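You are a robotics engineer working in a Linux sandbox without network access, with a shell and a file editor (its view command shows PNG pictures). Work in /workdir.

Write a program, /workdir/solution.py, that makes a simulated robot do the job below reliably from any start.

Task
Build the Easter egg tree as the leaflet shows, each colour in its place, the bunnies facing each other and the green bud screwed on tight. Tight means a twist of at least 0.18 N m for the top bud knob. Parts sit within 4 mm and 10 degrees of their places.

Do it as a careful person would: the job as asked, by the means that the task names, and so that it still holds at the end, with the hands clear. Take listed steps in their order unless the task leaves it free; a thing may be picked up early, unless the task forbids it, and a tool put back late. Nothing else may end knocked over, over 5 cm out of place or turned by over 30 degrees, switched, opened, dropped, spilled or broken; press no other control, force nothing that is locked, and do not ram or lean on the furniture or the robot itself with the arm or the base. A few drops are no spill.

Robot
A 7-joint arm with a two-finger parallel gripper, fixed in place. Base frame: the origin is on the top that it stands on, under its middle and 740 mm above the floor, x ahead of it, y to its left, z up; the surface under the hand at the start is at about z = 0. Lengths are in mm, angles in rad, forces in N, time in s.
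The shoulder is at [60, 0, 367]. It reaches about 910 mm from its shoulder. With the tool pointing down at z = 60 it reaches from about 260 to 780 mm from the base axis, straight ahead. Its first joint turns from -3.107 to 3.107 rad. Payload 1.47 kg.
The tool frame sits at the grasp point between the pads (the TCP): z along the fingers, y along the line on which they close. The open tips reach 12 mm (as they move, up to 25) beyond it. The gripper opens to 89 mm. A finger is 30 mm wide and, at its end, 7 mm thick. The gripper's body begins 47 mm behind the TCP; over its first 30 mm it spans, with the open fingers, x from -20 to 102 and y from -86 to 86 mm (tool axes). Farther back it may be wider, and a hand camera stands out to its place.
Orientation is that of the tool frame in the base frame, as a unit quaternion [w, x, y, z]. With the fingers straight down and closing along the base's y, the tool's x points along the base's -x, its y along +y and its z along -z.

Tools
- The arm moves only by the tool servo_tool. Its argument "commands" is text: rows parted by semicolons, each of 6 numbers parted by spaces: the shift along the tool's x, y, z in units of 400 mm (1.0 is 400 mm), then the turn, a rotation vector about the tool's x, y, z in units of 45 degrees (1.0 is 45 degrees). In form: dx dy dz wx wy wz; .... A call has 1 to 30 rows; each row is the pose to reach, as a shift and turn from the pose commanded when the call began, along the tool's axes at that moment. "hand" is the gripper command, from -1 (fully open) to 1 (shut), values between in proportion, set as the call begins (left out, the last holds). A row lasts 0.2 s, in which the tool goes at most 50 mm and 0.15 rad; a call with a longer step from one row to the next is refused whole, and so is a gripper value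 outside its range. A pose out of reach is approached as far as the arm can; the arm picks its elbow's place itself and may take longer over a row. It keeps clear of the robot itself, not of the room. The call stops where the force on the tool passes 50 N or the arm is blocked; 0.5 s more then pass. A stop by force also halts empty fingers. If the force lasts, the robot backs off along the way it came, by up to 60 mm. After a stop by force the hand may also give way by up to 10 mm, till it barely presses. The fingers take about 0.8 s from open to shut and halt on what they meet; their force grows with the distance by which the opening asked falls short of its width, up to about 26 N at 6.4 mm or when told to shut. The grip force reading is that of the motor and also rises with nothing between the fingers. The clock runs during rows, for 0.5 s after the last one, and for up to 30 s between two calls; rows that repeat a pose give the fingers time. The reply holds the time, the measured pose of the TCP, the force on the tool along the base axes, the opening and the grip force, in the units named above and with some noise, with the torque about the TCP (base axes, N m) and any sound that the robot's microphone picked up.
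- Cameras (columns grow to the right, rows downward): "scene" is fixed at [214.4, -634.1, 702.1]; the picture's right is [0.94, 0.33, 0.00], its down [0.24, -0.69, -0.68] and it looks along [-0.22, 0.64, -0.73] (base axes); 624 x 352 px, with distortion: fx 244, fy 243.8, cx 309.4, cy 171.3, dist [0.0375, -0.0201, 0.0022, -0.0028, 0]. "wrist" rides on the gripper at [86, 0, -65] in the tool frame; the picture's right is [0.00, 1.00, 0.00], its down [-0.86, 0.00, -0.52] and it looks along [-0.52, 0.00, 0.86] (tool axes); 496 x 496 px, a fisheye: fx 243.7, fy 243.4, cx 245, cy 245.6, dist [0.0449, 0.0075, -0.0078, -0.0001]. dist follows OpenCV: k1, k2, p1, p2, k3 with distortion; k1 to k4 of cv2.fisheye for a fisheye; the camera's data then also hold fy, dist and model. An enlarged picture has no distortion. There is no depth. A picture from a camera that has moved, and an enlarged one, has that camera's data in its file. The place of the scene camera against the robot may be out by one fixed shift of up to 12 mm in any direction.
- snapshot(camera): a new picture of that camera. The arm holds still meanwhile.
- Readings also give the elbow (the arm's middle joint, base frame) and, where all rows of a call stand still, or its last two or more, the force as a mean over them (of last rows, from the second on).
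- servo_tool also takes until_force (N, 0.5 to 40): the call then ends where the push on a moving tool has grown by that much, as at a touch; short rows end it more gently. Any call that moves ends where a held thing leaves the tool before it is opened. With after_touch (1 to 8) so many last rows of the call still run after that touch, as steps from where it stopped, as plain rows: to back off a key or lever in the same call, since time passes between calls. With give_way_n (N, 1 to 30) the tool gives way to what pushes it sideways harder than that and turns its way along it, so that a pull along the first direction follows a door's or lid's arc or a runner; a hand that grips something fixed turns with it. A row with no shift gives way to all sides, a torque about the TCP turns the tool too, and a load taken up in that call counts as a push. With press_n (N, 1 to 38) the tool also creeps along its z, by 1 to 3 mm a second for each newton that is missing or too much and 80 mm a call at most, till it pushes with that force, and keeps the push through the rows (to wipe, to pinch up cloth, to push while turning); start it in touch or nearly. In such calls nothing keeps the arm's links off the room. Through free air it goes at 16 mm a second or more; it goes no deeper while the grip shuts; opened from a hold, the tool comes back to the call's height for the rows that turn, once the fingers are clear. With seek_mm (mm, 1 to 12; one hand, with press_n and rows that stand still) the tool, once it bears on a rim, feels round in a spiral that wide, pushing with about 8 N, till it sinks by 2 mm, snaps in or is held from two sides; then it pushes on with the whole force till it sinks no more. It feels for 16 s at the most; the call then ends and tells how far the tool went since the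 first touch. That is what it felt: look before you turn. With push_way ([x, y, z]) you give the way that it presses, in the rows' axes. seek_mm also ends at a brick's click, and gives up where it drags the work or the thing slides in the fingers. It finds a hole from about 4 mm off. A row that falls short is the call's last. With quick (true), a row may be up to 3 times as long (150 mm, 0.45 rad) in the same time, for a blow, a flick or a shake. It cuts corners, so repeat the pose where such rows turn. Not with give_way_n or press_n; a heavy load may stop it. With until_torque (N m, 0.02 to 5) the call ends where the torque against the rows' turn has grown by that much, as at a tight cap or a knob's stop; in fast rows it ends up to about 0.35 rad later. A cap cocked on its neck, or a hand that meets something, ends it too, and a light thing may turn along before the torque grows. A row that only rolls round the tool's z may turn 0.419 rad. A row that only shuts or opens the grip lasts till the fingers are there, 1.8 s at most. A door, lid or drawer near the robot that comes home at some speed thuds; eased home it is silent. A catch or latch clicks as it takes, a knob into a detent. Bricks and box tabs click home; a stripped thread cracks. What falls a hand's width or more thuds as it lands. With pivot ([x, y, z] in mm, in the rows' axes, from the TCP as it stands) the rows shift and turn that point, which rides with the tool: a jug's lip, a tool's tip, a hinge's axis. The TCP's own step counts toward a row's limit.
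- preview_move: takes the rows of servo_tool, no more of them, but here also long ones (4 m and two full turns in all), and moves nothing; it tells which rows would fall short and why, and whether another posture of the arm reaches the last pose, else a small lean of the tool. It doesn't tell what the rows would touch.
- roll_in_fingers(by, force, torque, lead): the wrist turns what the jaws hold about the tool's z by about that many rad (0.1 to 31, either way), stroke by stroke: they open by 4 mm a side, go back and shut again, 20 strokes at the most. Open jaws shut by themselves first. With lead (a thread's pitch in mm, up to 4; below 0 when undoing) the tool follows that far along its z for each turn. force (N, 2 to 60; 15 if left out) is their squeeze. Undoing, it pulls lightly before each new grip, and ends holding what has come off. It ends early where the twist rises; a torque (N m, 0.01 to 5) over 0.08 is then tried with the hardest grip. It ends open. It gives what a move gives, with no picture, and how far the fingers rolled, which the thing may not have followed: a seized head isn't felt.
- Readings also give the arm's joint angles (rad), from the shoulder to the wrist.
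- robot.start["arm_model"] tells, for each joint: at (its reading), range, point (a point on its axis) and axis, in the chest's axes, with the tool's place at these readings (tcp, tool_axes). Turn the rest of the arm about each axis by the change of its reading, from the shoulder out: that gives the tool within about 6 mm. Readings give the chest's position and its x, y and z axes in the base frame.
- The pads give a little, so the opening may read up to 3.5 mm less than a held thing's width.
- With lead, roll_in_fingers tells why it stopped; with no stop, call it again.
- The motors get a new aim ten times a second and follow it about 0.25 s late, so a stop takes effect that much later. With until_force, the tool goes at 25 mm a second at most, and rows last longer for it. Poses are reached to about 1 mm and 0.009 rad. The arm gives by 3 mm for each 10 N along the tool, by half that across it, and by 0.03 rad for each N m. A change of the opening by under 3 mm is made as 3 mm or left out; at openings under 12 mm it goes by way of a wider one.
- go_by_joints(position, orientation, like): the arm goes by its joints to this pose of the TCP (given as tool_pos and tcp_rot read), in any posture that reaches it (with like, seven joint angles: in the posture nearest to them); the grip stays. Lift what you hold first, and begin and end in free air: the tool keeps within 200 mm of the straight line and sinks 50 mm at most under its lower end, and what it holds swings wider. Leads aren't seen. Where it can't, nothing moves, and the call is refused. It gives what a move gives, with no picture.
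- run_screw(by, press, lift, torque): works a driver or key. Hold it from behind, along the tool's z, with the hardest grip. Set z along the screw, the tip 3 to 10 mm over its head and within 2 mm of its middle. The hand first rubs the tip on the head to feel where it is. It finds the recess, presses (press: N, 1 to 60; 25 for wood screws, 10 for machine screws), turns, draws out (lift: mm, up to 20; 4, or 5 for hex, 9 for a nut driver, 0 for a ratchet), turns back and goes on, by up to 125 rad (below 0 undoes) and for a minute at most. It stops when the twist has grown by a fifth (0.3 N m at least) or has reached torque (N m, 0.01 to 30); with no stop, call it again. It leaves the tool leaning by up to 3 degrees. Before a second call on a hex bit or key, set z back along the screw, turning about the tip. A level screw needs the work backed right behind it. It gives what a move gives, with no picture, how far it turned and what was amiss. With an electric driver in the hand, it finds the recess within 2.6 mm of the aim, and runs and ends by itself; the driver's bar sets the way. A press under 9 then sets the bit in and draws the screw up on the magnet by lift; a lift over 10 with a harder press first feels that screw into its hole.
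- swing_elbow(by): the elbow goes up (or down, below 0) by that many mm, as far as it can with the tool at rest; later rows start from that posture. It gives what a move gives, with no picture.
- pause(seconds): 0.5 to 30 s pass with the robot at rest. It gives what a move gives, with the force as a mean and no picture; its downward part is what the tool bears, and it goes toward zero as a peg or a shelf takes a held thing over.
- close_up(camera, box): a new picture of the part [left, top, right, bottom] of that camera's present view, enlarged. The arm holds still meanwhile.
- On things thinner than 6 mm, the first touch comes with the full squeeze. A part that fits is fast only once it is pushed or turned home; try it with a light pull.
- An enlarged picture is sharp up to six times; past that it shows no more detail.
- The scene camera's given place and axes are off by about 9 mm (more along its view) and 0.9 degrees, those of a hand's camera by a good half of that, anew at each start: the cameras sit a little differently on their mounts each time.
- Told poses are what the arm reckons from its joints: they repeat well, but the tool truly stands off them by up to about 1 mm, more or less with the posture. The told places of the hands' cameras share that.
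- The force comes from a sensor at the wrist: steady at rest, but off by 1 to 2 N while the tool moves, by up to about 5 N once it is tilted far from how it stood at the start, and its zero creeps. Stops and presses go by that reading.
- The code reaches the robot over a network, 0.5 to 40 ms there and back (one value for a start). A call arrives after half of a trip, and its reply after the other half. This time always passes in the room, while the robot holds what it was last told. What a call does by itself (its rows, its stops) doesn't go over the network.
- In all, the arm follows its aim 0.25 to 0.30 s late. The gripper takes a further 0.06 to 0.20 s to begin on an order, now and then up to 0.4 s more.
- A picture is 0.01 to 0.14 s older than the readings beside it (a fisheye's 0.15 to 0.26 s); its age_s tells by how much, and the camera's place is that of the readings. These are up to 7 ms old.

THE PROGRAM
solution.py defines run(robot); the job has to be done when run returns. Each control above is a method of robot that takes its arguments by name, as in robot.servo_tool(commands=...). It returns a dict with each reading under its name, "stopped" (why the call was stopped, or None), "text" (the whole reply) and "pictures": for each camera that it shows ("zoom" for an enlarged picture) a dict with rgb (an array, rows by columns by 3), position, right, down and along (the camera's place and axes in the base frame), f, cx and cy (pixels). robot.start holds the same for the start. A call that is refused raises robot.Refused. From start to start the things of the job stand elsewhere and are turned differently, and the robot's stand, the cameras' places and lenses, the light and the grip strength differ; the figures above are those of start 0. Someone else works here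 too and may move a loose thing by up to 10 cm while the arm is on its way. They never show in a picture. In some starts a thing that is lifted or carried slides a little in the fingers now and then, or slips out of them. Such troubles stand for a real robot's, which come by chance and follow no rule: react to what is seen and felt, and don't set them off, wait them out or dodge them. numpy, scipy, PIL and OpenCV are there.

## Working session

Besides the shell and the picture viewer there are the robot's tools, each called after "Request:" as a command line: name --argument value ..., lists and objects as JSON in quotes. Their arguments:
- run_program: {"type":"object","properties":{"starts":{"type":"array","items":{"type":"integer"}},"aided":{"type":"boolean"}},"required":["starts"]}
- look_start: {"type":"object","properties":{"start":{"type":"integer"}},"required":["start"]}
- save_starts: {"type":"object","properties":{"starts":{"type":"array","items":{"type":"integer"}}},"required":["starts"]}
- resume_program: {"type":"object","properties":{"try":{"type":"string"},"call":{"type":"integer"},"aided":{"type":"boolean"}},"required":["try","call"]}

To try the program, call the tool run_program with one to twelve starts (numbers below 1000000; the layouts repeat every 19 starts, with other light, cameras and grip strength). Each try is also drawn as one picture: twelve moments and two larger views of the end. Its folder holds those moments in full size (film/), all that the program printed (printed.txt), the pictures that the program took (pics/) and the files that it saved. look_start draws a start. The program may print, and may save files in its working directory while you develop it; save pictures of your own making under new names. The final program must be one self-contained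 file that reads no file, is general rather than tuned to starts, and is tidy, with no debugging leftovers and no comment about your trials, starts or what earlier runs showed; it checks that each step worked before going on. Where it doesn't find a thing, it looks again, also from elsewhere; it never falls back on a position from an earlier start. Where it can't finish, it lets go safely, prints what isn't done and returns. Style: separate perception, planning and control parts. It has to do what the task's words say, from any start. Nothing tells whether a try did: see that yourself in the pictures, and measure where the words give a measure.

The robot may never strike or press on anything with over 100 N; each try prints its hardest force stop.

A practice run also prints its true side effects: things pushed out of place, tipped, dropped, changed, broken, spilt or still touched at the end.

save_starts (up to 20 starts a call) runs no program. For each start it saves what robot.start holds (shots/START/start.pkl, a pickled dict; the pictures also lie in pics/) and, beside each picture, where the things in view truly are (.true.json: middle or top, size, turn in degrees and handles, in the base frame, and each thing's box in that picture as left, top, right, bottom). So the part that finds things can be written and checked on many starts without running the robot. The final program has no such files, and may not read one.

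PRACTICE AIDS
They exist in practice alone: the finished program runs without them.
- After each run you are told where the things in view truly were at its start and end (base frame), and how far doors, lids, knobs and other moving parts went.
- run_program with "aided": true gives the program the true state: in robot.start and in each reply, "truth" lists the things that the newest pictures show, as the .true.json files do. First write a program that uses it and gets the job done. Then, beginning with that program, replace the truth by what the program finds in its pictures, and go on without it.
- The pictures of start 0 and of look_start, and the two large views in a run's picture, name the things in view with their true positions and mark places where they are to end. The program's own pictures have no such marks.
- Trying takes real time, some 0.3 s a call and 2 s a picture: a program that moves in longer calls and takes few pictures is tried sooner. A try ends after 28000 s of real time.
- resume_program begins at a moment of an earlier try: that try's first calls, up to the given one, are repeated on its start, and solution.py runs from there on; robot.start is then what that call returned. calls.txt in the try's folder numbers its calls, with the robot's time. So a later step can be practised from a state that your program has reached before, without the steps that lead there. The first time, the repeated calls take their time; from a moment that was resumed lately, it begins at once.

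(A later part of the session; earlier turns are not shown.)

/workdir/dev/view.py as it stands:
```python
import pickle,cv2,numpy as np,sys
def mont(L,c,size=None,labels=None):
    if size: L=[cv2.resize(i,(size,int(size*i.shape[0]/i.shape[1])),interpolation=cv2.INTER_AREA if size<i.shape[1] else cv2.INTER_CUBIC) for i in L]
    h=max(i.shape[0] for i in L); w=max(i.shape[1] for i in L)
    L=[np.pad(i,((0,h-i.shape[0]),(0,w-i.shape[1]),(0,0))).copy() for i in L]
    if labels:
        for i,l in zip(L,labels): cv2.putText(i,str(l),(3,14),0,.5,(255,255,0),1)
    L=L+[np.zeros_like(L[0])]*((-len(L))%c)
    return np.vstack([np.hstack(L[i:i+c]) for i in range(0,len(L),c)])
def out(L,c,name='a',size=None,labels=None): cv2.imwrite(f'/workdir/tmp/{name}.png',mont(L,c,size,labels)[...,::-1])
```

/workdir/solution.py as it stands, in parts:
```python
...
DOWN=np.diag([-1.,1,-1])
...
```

```bash
cd /workdir && cat dev/meas.py dev/m4.py | head -150; ls runs/*/ | head -60; cat solution.py | sed -n 45,120p
```

```text
from vis0 import *; from view import *; import pickle
from scipy.optimize import least_squares
np.set_printoptions(precision=2,suppress=True,linewidth=170)
def fit(views,build,place,P,free,reaches=(20,10,5,3,2.5),prior={},show=None,step=6,mm=False):
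    """build(P,i)->solids ; place(P,i,view)->model->camera"""
    P=dict(P)
    for reach in reaches:
        M=[]
        for i,v in enumerate(views):
            ix,X,u,n=outline(v,place(P,i,v),build(P,i),step)
            if not len(u): M.append(None); continue
            off,ok=search(v,u,n,reach); M.append((ix[ok],(u+off[:,None]*n)[ok],n[ok]))
        def res(x,split=False):
            Q=dict(P,**dict(zip(free,x))); r=[]; cache={}
            for i,(v,m) in enumerate(zip(views,M)):
                if m is None: continue
                key=getattr(v,'key',0)
                if key not in cache: S=build(Q,i); cache[key]=(np.vstack([s.V for s in S]),np.r_[0,np.cumsum([len(s.V) for s in S])])
                V,o=cache[key]; ix,u,n=m; k=o[ix[:,0].astype(int)]; a=V[k+ix[:,1].astype(int)]; b=V[k+ix[:,2].astype(int)]
                r.append(((v.pixels(apply(place(Q,i,v),a+ix[:,3:]*(b-a)))-u)*n).sum(1))
            if split: return r
            return np.concatenate(r+[np.array([(Q[k]-m)/s for k,(m,s) in prior.items()]),(x-x0)*.3])
        x0=np.array([P[k] for k in free],float)
        sol=least_squares(res,x0,loss='soft_l1' if reach>4 else 'cauchy',f_scale=max(.5,reach/6),max_nfev=8,diff_step=None); P.update(zip(free,sol.x))
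    print('med px',np.array([np.median(abs(r)) if len(r) else 0 for r in res(sol.x,True)])); print({k:round(float(P[k]),2) for k in free})
    if show is not None:
        L=[]
        for i in show:
            v=views[i]; ix,X,u,n=outline(v,place(P,i,v),build(P,i),7); im=v.rgb.copy()
            for p in u: cv2.circle(im,tuple((p*16).astype(int)),12,(0,255,255),-1,cv2.LINE_AA,4)
            L.append(im)
        out(L,4,'a',None,show)
    return P
def tw(P,pre): return twist(np.array([P.get(pre+k,0) for k in 'xyz']+[np.radians(P.get(pre+'r'+k,0)) for k in 'xyz']))
def six(pre): return [pre+k for k in ('x','y','z','rx','ry','rz')]
from meas import *
import meas
L6=pickle.load(open('../runs/006_start8/log.pkl','rb')); L7=pickle.load(open('../runs/007_start8/log.pkl','rb')); L4=pickle.load(open('../runs/004_start8/log.pkl','rb'))
M=dict(mx=.6,my=-1.8,mz=2.8,mrx=-.05,mry=.03,mrz=.43)
def yprism(poly,y0,y1): return Solid(np.array([np.c_[poly[:,0],np.full(len(poly),y),poly[:,1]] for y in (y0,y1)]))
def ell(cx,cz,a,b,t,n=24): c,s=np.cos(np.radians(t)),np.sin(np.radians(t)); return circle(1,n=n)*[a,b]@np.array([[c,s],[-s,c]])+[cx,cz]
SH=[]
def go(name,pics,build,P,first,free,prior={},reach=(30,20,12,8),nshow=2,pv=.25):
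    print('==',name); V=[View(p['pic']) for p in pics]; grp=[]
    for v in V:
        k=tuple(np.round(v.told[:3,3]/3)); 
        if k not in grp: grp.append(k)
        v.g=grp.index(k)
    place=lambda P,i,v: inv(v.told@tw(P,'m')@tw(P,'v%d'%v.g))@tw(P,'o')
    P=fit(V,build,place,dict(M,**P),first,reach,prior={k:v for k,v in prior.items() if k in first})
    ex=[k for j in range(len(grp)) for k in six('v%d'%j)[:3]]; P.update({k:0 for k in ex})
    P=fit(V,build,place,P,first+free+ex,(14,10,7,5,4,3),prior=dict({k:(0,pv) for k in ex},**prior))
    for i in np.linspace(0,len(V)-1,nshow+1).astype(int)[1:]:
        v=V[i]; ix,X,u,n=outline(v,place(P,i,v),build(P,i),8); im=v.rgb.copy()
        for p in u: cv2.circle(im,tuple((p*16).astype(int)),12,(0,255,255),-1,cv2.LINE_AA,4)
        SH.append(im)
    return P
import builtins
_p=print
def pr(*a):
    if isinstance(a[0],dict): a=({k:v for k,v in a[0].items() if k[0]!='v'},)
    _p(*a)
meas.print=pr
def egg(P,i):
    t=np.linspace(np.arccos(1-P['cut']/P['b1']),np.pi-.08,22); z=-np.cos(t)
    return [lathe(np.c_[P['a']*np.sin(t)*(1-P['k']*z-P['k2']*z*z),(z+1)*P['b1']-P['cut']],n=40)]
go('egg',L6[51:54],egg,dict(ox=348.5,oy=-181,oz=0,a=15.8,b1=22,cut=3,k=.12,k2=0),['ox','oy','oz'],['a','b1','cut','k','k2'],prior={'oz':(0,.2)})
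def tulip(P,i): return [lathe([(P['r0']-.8,0),(P['r0'],.8),(P['r0'],P['z0'])]),lathe([(P['r0'],P['z0']),(P['r1'],P['z1'])]),lathe([(P['r2'],P['z1']),(P['r2'],P['z2'])]),lathe([(P['rs'],P['z2']),(P['rs'],P['z3'])],n=12),lathe([(P['f0'],P['z3']),(P['f1'],P['z4']),(P['f2'],P['z5']),(P['f3'],P['z6'])],n=16)]
P=dict(r0=13.3,z0=10,r1=14.7,z1=23,r2=16,z2=28,rs=2,z3=44,f0=2.5,f1=7,z4=47,f2=8.5,z5=52,f3=6,z6=61)
go('tulip',L7[0:4],tulip,dict(P,ox=550.6,oy=-19,oz=0),['ox','oy','oz'],list(P),prior={'oz':(0,.2)})
def sleeve(P,i): return [lathe([(P['r']-P['c'],0),(P['r'],P['c']),(P['r'],P['h']-P['c']),(P['r']-P['c'],P['h'])]),rim(circle(P['ri']),P['h']-P['ci'])]
P=dict(r=13.7,c=1.3,h=22,ri=9,ci=1.2)
go('short',[L6[59]]+L7[12:14],sleeve,dict(P,ox=130.6,oy=621,oz=0),['ox','oy','oz'],list(P),prior={'oz':(0,.2)},nshow=1)
go('long',L7[14:16],sleeve,dict(P,h=50,ox=447.6,oy=584,oz=0),['ox','oy','oz'],['r','h','ri'],prior={'oz':(0,.2)},nshow=1)
def bud(P,i):
    S=[lathe([(P['r0']-1,0),(P['r0'],1),(P['r0'],P['z0'])]),lathe([(P['r0'],P['z0']),(P['r1'],P['z1']),(P['r2'],P['z2']),(P['r3'],P['z3']),(P['r4'],P['z4']),(1.5,P['z5'])])]
    return S
P=dict(r0=14,z0=18,r1=15.5,z1=23,r2=15.6,z2=31,r3=12.5,z3=40,r4=7,z4=46,z5=52)
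go('bud',L7[9:12],lambda P,i:bud(P,i),dict(P,ox=371,oy=710,oz=15,orx=-90,ory=-4.5,orz=-4.5),['ox','oy','oz','orx','ory'],list(P),nshow=3)
def branch(P,i):
    S=[prism(rounded(P['L'],P['W'],P['r']),0,P['H']),rim(rect(P['hw'],P['hw']),P['H'])]
    for k in ('p1','p2'):
        if k in P: S+=[lathe([(P['pr'],P['H']),(P['pr'],P['ph']-P['pc']),(P['pr']-P['pc']*.7,P['ph'])],(s*P[k],0),12) for s in (1,-1)]
    return S
P=dict(W=28,r=13,H=10,hw=13,pr=2.9,ph=23,pc=1.5)
go('medium',L6[60:66]+L7[16:24],branch,dict(P,L=176,p1=74,ox=141.6,oy=767,oz=0,orz=-89),['ox','oy','oz','orz'],list(P)+['L','p1'],prior={'oz':(0,.2)},reach=(20,12,8),nshow=1)
go('longb',L6[66:69]+L7[24:32],branch,dict(P,L=250,p1=110,p2=60,ox=246.6,oy=549,oz=0,orz=-2),['ox','oy','oz','orz'],list(P)+['L','p1','p2'],prior={'oz':(0,.2)},reach=(20,12,8),nshow=1)
go('shortb',L6[69:78],branch,dict(P,L=144,p1=58,ox=379.6,oy=377,oz=0,orz=-90),['ox','oy','oz','orz'],list(P)+['L','p1'],prior={'oz':(0,.2)},reach=(20,12,8),nshow=1)
out(SH,4,'a',440)
v=View(L7[7]['pic']); ims=[]
for l,c,yaw in ((L7[4],(404.6,82),-86),(L4[45],(404.6,82),-86)):
    v=View(l['pic']); T=pose([*c,0],Rotation.from_euler('z',yaw,degrees=True).as_matrix()); C=inv(v.told@tw(M,'m'))@T; y=7*np.sign(inv(C)[1,3])
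    X,Z=np.meshgrid(np.arange(-35,35,.125),np.arange(82,-5,-.125)); u=v.pixels(apply(C,np.c_[X.ravel(),np.full(X.size,y),Z.ravel()])).reshape(X.shape+(2,)).astype(np.float32)
    im=cv2.remap(v.rgb,u[...,0],u[...,1],cv2.INTER_CUBIC); im[16::80]=(0,255,255); im[:,40::80]=(0,255,255); ims.append(im)
out(ims,2,'b')
runs/002_start1/:
pics

runs/003_start3/:
calls.txt
film
film.png
pics
printed.txt
solution.py

runs/004_start8/:
calls.txt
film
film.png
log.pkl
pics
printed.txt
solution.py

runs/005_start3/:
calls.txt
film
film.png
log.pkl
pics
printed.txt
solution.py

runs/006_start8/:
calls.txt
film
film.png
log.pkl
pics
printed.txt
solution.py
truth.pkl

runs/007_start8/:
calls.txt
film
film.png
log.pkl
pics
printed.txt
solution.py

runs/008_start5/:
calls.txt
film
film.png
pics
printed.txt
solution.py
def wrap(a): return (a+np.pi)%(2*np.pi)-np.pi
S=np.array([60,0,367.]); UP=np.array([52.5,0,293]); FORE=np.array([-77.5,0,342.5]); HAND=np.array([-76,0,247.]); FLIP=np.diag([-1.,-1,1])
LIM=np.array([[-3.05433, 3.05433], [-2.02458, 2.05949], [-3.05433, 3.05433], [-0.05236, 3.15905], [-3.05433, 3.05433], [-1.65806, 3.10669], [-3.05433, 3.05433]])
def frames(q):
    Rs=[];R=np.eye(3)
    for i in range(7): R=R@rot(1 if i%2 else 2,q[...,i]); Rs.append(R)
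    E=S+Rs[2]@UP; W=E+Rs[3]@FORE
    return Rs,E,W,W+Rs[5]@HAND,Rs[6]@FLIP
def jac(q):
    Rs,E,W,p,R=frames(q); F=W+Rs[5]@(HAND*[1,0,0])
    J=[]
    for i,o in enumerate((S,S,S,E,W,W,F)):
        a=Rs[i][...,:,1 if i%2 else 2]; J.append(np.concatenate([np.cross(a,p-o)/300,a],-1))
    return np.stack(J,-1),p,R
def postures(p,R,q7=np.linspace(-3,3,121)):
    R6=R@FLIP@rot(2,-q7); W=p-R6@HAND-S; d=np.linalg.norm(W,axis=1); w=W/d[:,None]
    a,b=np.linalg.norm(UP),np.linalg.norm(FORE); c=(d*d-a*a-b*b)/(2*a*b)
    q4=np.arccos(np.clip(c,-1,1))+np.arctan2(UP[0],UP[2])-np.arctan2(FORE[0],FORE[2])
    L=UP+rot(1,q4)@FORE; g=np.arctan2(L[:,0],L[:,2]); beta=q4-g
    a6=R6[:,:,1]; k=(w*a6).sum(1); e=a6-k[:,None]*w; ne=np.linalg.norm(e,axis=1); e/=ne[:,None]
    cs=-k/np.tan(beta)/ne; ok=(abs(c)<1)&(abs(cs)<1); out=[]
    for sg in (1,-1):
        m=cs[:,None]*e+sg*np.sqrt(np.clip(1-cs*cs,0,1))[:,None]*np.cross(w,e)
        R3=np.stack([m,np.cross(w,m),w],-1)@rot(1,-g); T=(R3@rot(1,q4)).transpose(0,2,1)@R6
        q5=np.arctan2(-T[:,0,1],T[:,1,1]); q6=np.arctan2(-T[:,2,0],T[:,2,2])
        for s2 in (1,-1):
            q=np.c_[np.arctan2(s2*R3[:,1,2],s2*R3[:,0,2]),s2*np.arccos(R3[:,2,2]),np.arctan2(s2*R3[:,2,1],-s2*R3[:,2,0]),q4,q5,q6,q7]
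            out.append(q[ok])
    q=np.vstack(out); return q[((q>LIM[:,0])&(q<LIM[:,1])).all(1)]
def run(robot):
    q=np.array([-0.9,0.1,0.3,2.0,0.3,0.9,0.8]); f=frames(q)
    r=robot.go_by_joints(position=[float(v) for v in f[3]],orientation=qR(f[4]),like=[float(v) for v in q]); print(f[3],r['joint angles'],r['clock'])
```

```bash
cd /workdir && python - <<'E'
import pickle,sys
sys.path.insert(0,'dev')
from view import out
for r in ('004_start8','005_start3'):
    L=pickle.load(open(f'runs/{r}/log.pkl','rb'))
    print(r,[(i,l['tag']) for i,l in enumerate(L)])
L=pickle.load(open(f'runs/006_start8/log.pkl','rb'))
out([l['pic']['rgb'] for l in L[78:88]],4,'a',400,range(78,88))
E
```

```text
004_start8 [(0, 'leaf'), (1, 'leaf'), (2, 'leaf'), (3, 'stand'), (4, 'stand'), (5, 'holes'), (6, 'holes'), (7, 'post'), (8, 'stand'), (9, 'stand'), (10, 'holes'), (11, 'holes'), (12, 'post'), (13, 'stand'), (14, 'stand'), (15, 'holes'), (16, 'holes'), (17, 'post'), (18, 'stand'), (19, 'stand'), (20, 'holes'), (21, 'holes'), (22, 'post'), (23, 'stand'), (24, 'stand'), (25, 'holes'), (26, 'holes'), (27, 'post'), (28, 'stand'), (29, 'stand'), (30, 'holes'), (31, 'holes'), (32, 'post'), (33, 'stand'), (34, 'stand'), (35, 'holes'), (36, 'holes'), (37, 'post'), (38, 'bunny'), (39, 'bunny'), (40, 'egg'), (41, 'bunny'), (42, 'bunny'), (43, 'egg'), (44, 'bunny'), (45, 'bunny'), (46, 'egg'), (47, 'br'), (48, 'br'), (49, 'br'), (50, 'br'), (51, 'br'), (52, 'br'), (53, 'br'), (54, 'br'), (55, 'sl'), (56, 'sl'), (57, 'br'), (58, 'sl'), (59, 'sl'), (60, 'br')]
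005_start3 [(0, 'plate'), (1, 'plate'), (2, 'plate'), (3, 'plate'), (4, 'plate'), (5, 'plate'), (6, 'plate'), (7, 'plate'), (8, 'side'), (9, 'side'), (10, 'side'), (11, 'side'), (12, 'front'), (13, 'front'), (14, 'front'), (15, 'front')]
```

View /workdir/tmp/a.png

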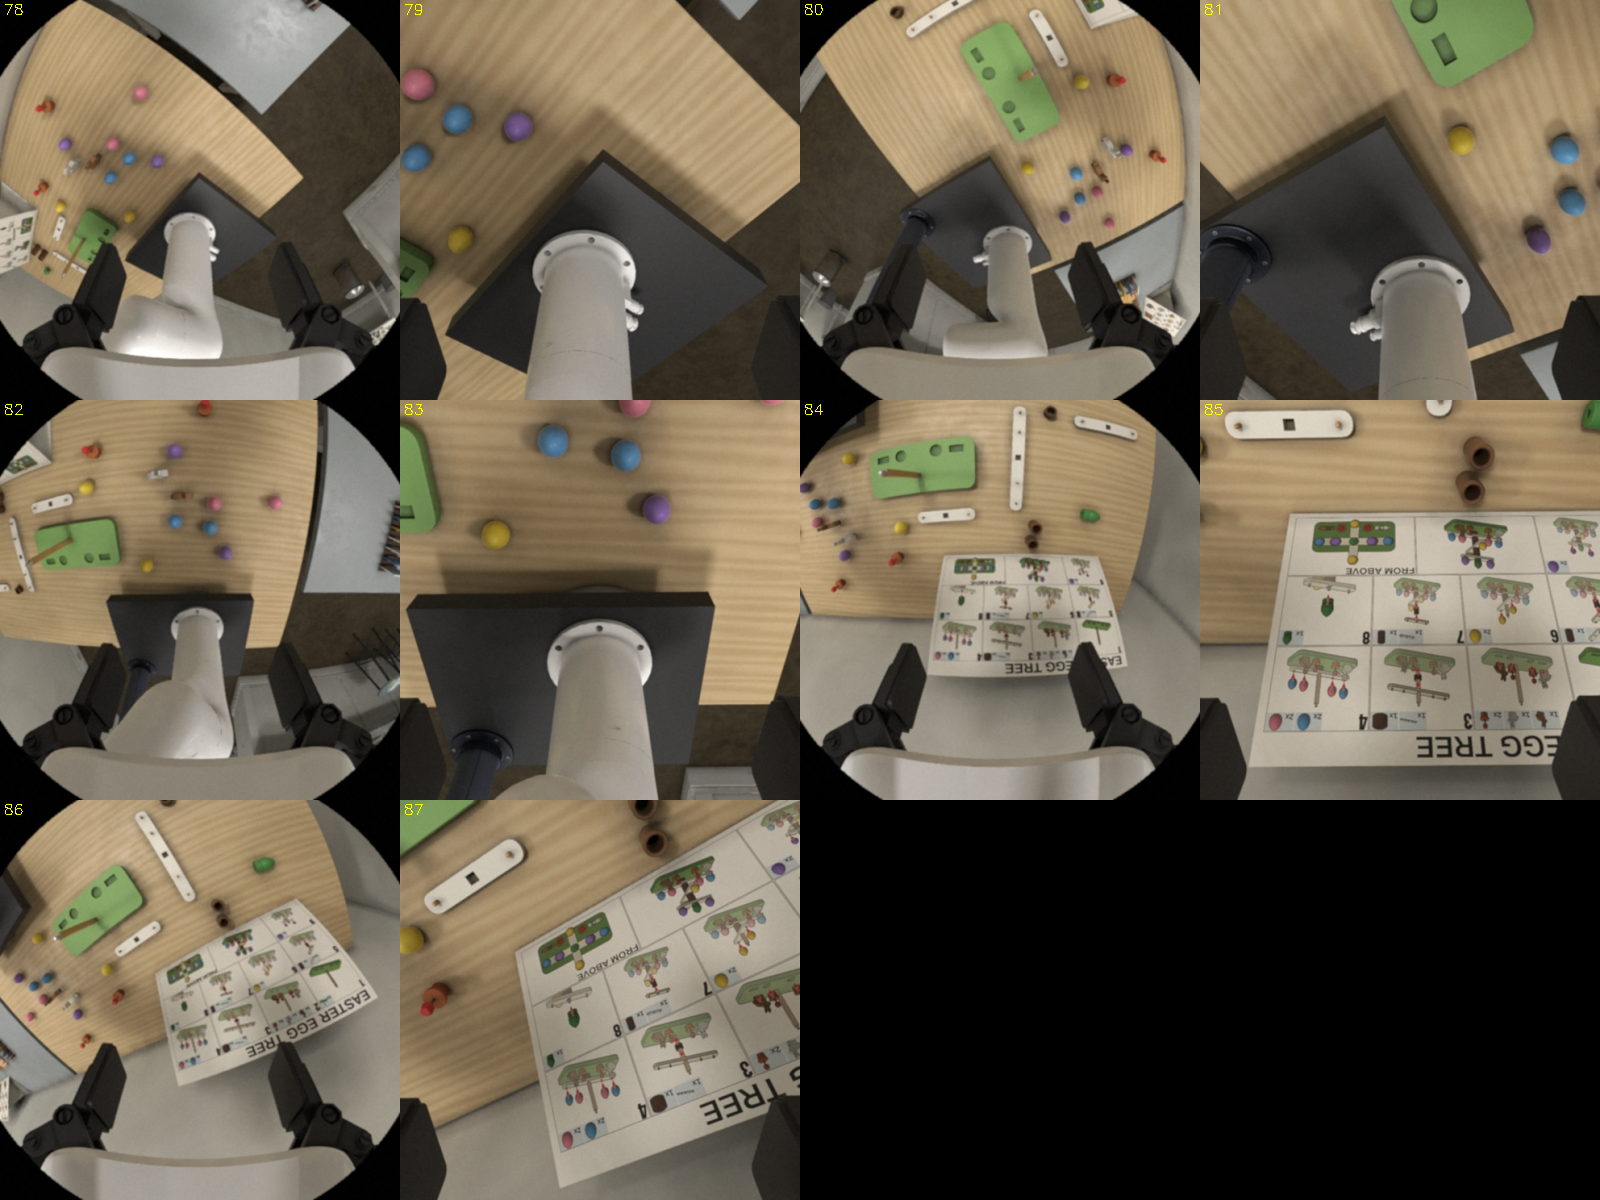

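```bash
cd /workdir && python - <<'E'
import pickle,sys
sys.path.insert(0,'dev')
from view import out
L=pickle.load(open(f'runs/004_start8/log.pkl','rb'))
L7=pickle.load(open(f'runs/007_start8/log.pkl','rb'))
out([l['pic']['rgb'] for l in L[0:8]+[L7[i] for i in (1,5,8,10)]],4,'b',420)
E
```

```text
(no output)
```

View /workdir/tmp/b.png

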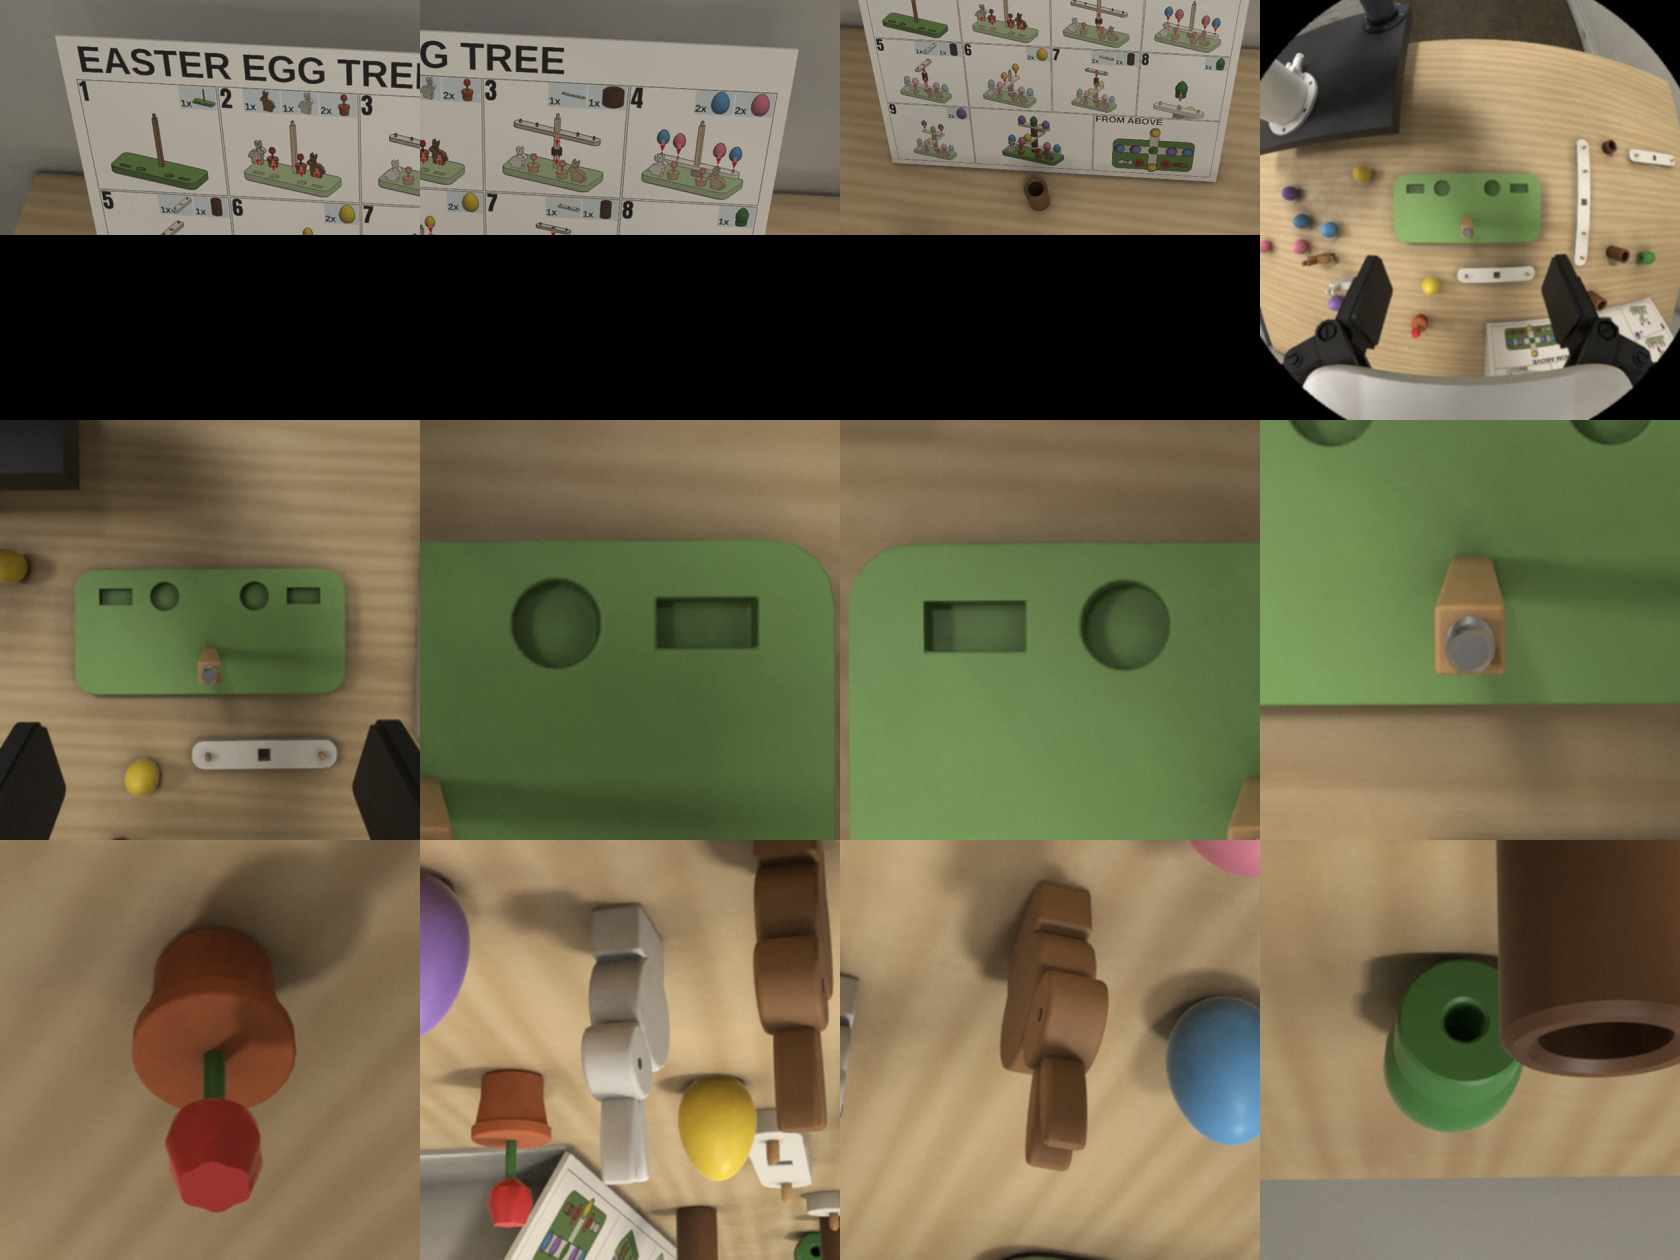

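```bash
mkdir -p /workdir/src && cd /workdir && cat > src/a_geometry.py <<'E'
"""Builds the Easter egg tree with one arm and the camera on its hand.

Sections: geometry, the kit, perception, planning, control, and the job itself.
Lengths are in mm and angles in degrees unless a name says otherwise; poses are 4 x 4 matrices.
"""
import itertools
from dataclasses import dataclass, field

import cv2
import numpy as np
from scipy.spatial.transform import Rotation

# ======================================================================================
# Geometry
# ======================================================================================

inv = np.linalg.inv
norm = np.linalg.norm


def pose(position=(0, 0, 0), rotation=None):
    matrix = np.eye(4)
    matrix[:3, 3] = position
    if rotation is not None:
        matrix[:3, :3] = rotation
    return matrix


def shift(x=0.0, y=0.0, z=0.0):
    return pose((x, y, z))


def turn(axis, angle):
    i, j = {"x": (1, 2), "y": (2, 0), "z": (0, 1)}[axis]
    matrix = np.eye(4)
    matrix[i, i] = matrix[j, j] = np.cos(np.radians(angle))
    matrix[j, i] = np.sin(np.radians(angle))
    matrix[i, j] = -matrix[j, i]
    return matrix


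def from_vector(v):
    """The pose for a shift and a rotation vector (rad)."""
    return pose(v[:3], Rotation.from_rotvec(v[3:]).as_matrix())


def to_vector(matrix):
    return np.r_[matrix[:3, 3], Rotation.from_matrix(matrix[:3, :3]).as_rotvec()]


def apply(matrix, points):
    return np.asarray(points, float) @ matrix[:3, :3].T + matrix[:3, 3]


def unit(v):
    return v / (norm(v, axis=-1, keepdims=True) + 1e-12)


def wrap(angle):
    return (angle + 180) % 360 - 180


def heading(v):
    return np.degrees(np.arctan2(v[1], v[0]))


def angle_between(a, b):
    return np.degrees(np.arccos(np.clip(unit(a) @ unit(b), -1, 1)))


def circle(radius, centre=(0, 0), n=32):
    a = np.arange(n) * 2 * np.pi / n
    return np.c_[np.cos(a), np.sin(a)] * radius + centre


def rectangle(length, width, centre=(0, 0), corner=0.0):
    signs = np.array([[1, 1], [-1, 1], [-1, -1], [1, -1]])
    corners = signs * [length / 2 - corner, width / 2 - corner] + centre
    if not corner:
        return corners
    arcs = (np.arange(4)[:, None] + np.linspace(0, 1, 7)) * np.pi / 2
    return (corners[:, None] + corner * np.dstack([np.cos(arcs), np.sin(arcs)])).reshape(-1, 2)


def ellipse(x, y, a, b, angle=0.0):
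    return circle(1, n=28) * [a, b] @ turn("z", angle)[:2, :2].T + [x, y]
E
cat > dev/survey_test.py <<'E'
import pickle
AXIS=np.array([60.,0,0]); DOWN=pose(rotation=np.diag([1.,-1,-1]))
def from_polar(c):
    az,r,z,spin,tilt,roll=c
    return pose(AXIS)@turn('z',az)@shift(r,0,z)@turn('z',spin)@DOWN@turn('y',tilt)@turn('x',roll)
def to_polar(T):
    d=T[:3,3]-AXIS; az=heading(d)
    s,t,r=Rotation.from_matrix((DOWN@turn('z',-az)@T)[:3,:3]).as_euler('ZYX',degrees=True)
    return np.array([az,norm(d[:2]),d[2],-s,t,r])
class Arm:
    def __init__(s,robot): s.robot=robot; s.log=[]; s.note(robot.start)
    def note(s,r):
        s.last=r; w,x,y,z=r['tcp_rot']; s.T=pose(r['tool_pos'],Rotation.from_quat([x,y,z,w]).as_matrix()); s.q=np.array(r['joint angles']); return r
    def polar(s):
        c=to_polar(s.T); g=-np.degrees(s.q[6]); c[3]=g+wrap(c[3]-g); return c
    def text(s,poses): return ';'.join(' '.join('%.6f'%v for v in to_vector(inv(s.T)@P)/([400]*3+[np.pi/4]*3)) for P in poses)
    def path(s,a,b,step=42,rs=.13):
        P=[from_polar(a+(b-a)*t) for t in np.linspace(0,1,9)]; d=np.array([to_vector(inv(p)@q) for p,q in zip(P,P[1:])])
        n=int(np.ceil(8*max(norm(d[:,:3],axis=1).max()/step,norm(d[:,3:],axis=1).max()/rs)))
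        return [from_polar(a+(b-a)*t) for t in np.linspace(0,1,n+1)[1:]]
    def go(s,c,**kw):
        P=s.path(s.polar(),np.array(c,float)); P.append(P[-1])
        for i in range(0,len(P),22):
            r=s.note(s.robot.servo_tool(commands=s.text(P[i:i+22]),**kw))
            if r['stopped']: print('stopped',r['stopped']); break
    def keep(s,tag,r,k): s.note(r); s.log.append(dict(tag=tag,pic=r['pictures'][k],T=s.T,q=s.q,gap=r['finger_gap']))
    def snap(s,tag): s.keep(tag,s.robot.snapshot(camera='wrist'),'wrist')
    def zoom(s,tag,box): s.keep(tag,s.robot.close_up(camera='wrist',box=box),'zoom')
def run(robot):
    a=Arm(robot); c=a.polar(); c[2]=400; a.go(c); c[1]=300; a.go(c)
    for az in np.linspace(-100,100,6)*(-1 if c[0]>0 else 1):
        a.go([az,280,400,0,31,0]); a.snap('survey'); a.zoom('out',[115,20,375,280])
    q=a.q
    a.go([0,330,230,0,-5,0]); 
    for h in (-1,-.1,.7):
        a.note(robot.servo_tool(commands='0 0 0 0 0 0;0 0 0 0 0 0;0 0 0 0 0 0;0 0 0 0 0 0',hand=h)); g=a.last['finger_gap']; o=int(g*1.12+10)
        for sg in (-1,1): a.zoom('finger',[245+sg*o-75,245,245+sg*o+75,395])
    print(q.round(2)); pickle.dump(a.log,open('log.pkl','wb'))
E
cat src/a_geometry.py dev/survey_test.py > solution.py && python - <<'E'
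exec(open('/workdir/solution.py').read())
import pickle
for s in (0,7,17,8):
    st=pickle.load(open(f'/workdir/shots/{s}/start.pkl','rb'))
    class R: start=st
    a=Arm(R); print(a.polar().round(1),np.degrees(a.q).round(0),abs(from_polar(a.polar())-a.T).max())
print(from_polar([0,280,400,0,31,0]).round(2))
E
```

```text
[ 75.4 340.7 296.1 104.5   0.    0. ] [  69.  -23.    6.  145.    3.   58. -107.] 5.684341886080802e-14
[  2.5 402.8 278.2 177.5   0.    0. ] [  80.  -32.  -71.  133.  -34.   63. -150.] 4.0233909615765876e-16
[-3.000e-01  4.028e+02  2.664e+02  1.802e+02  0.000e+00  0.000e+00] [  82.  -39.  -75.  134.  -42.   65. -148.] 5.684341886080802e-14
[-9.000e-01  3.503e+02  3.536e+02 -1.791e+02  1.000e-01  0.000e+00] [-78. -56.  56. 132.  43.  88. 139.] 8.881784197001252e-16
[[  0.86   0.     0.52 340.  ]
 [  0.    -1.     0.     0.  ]
 [  0.52   0.    -0.86 400.  ]
 [  0.     0.     0.     1.  ]]
```

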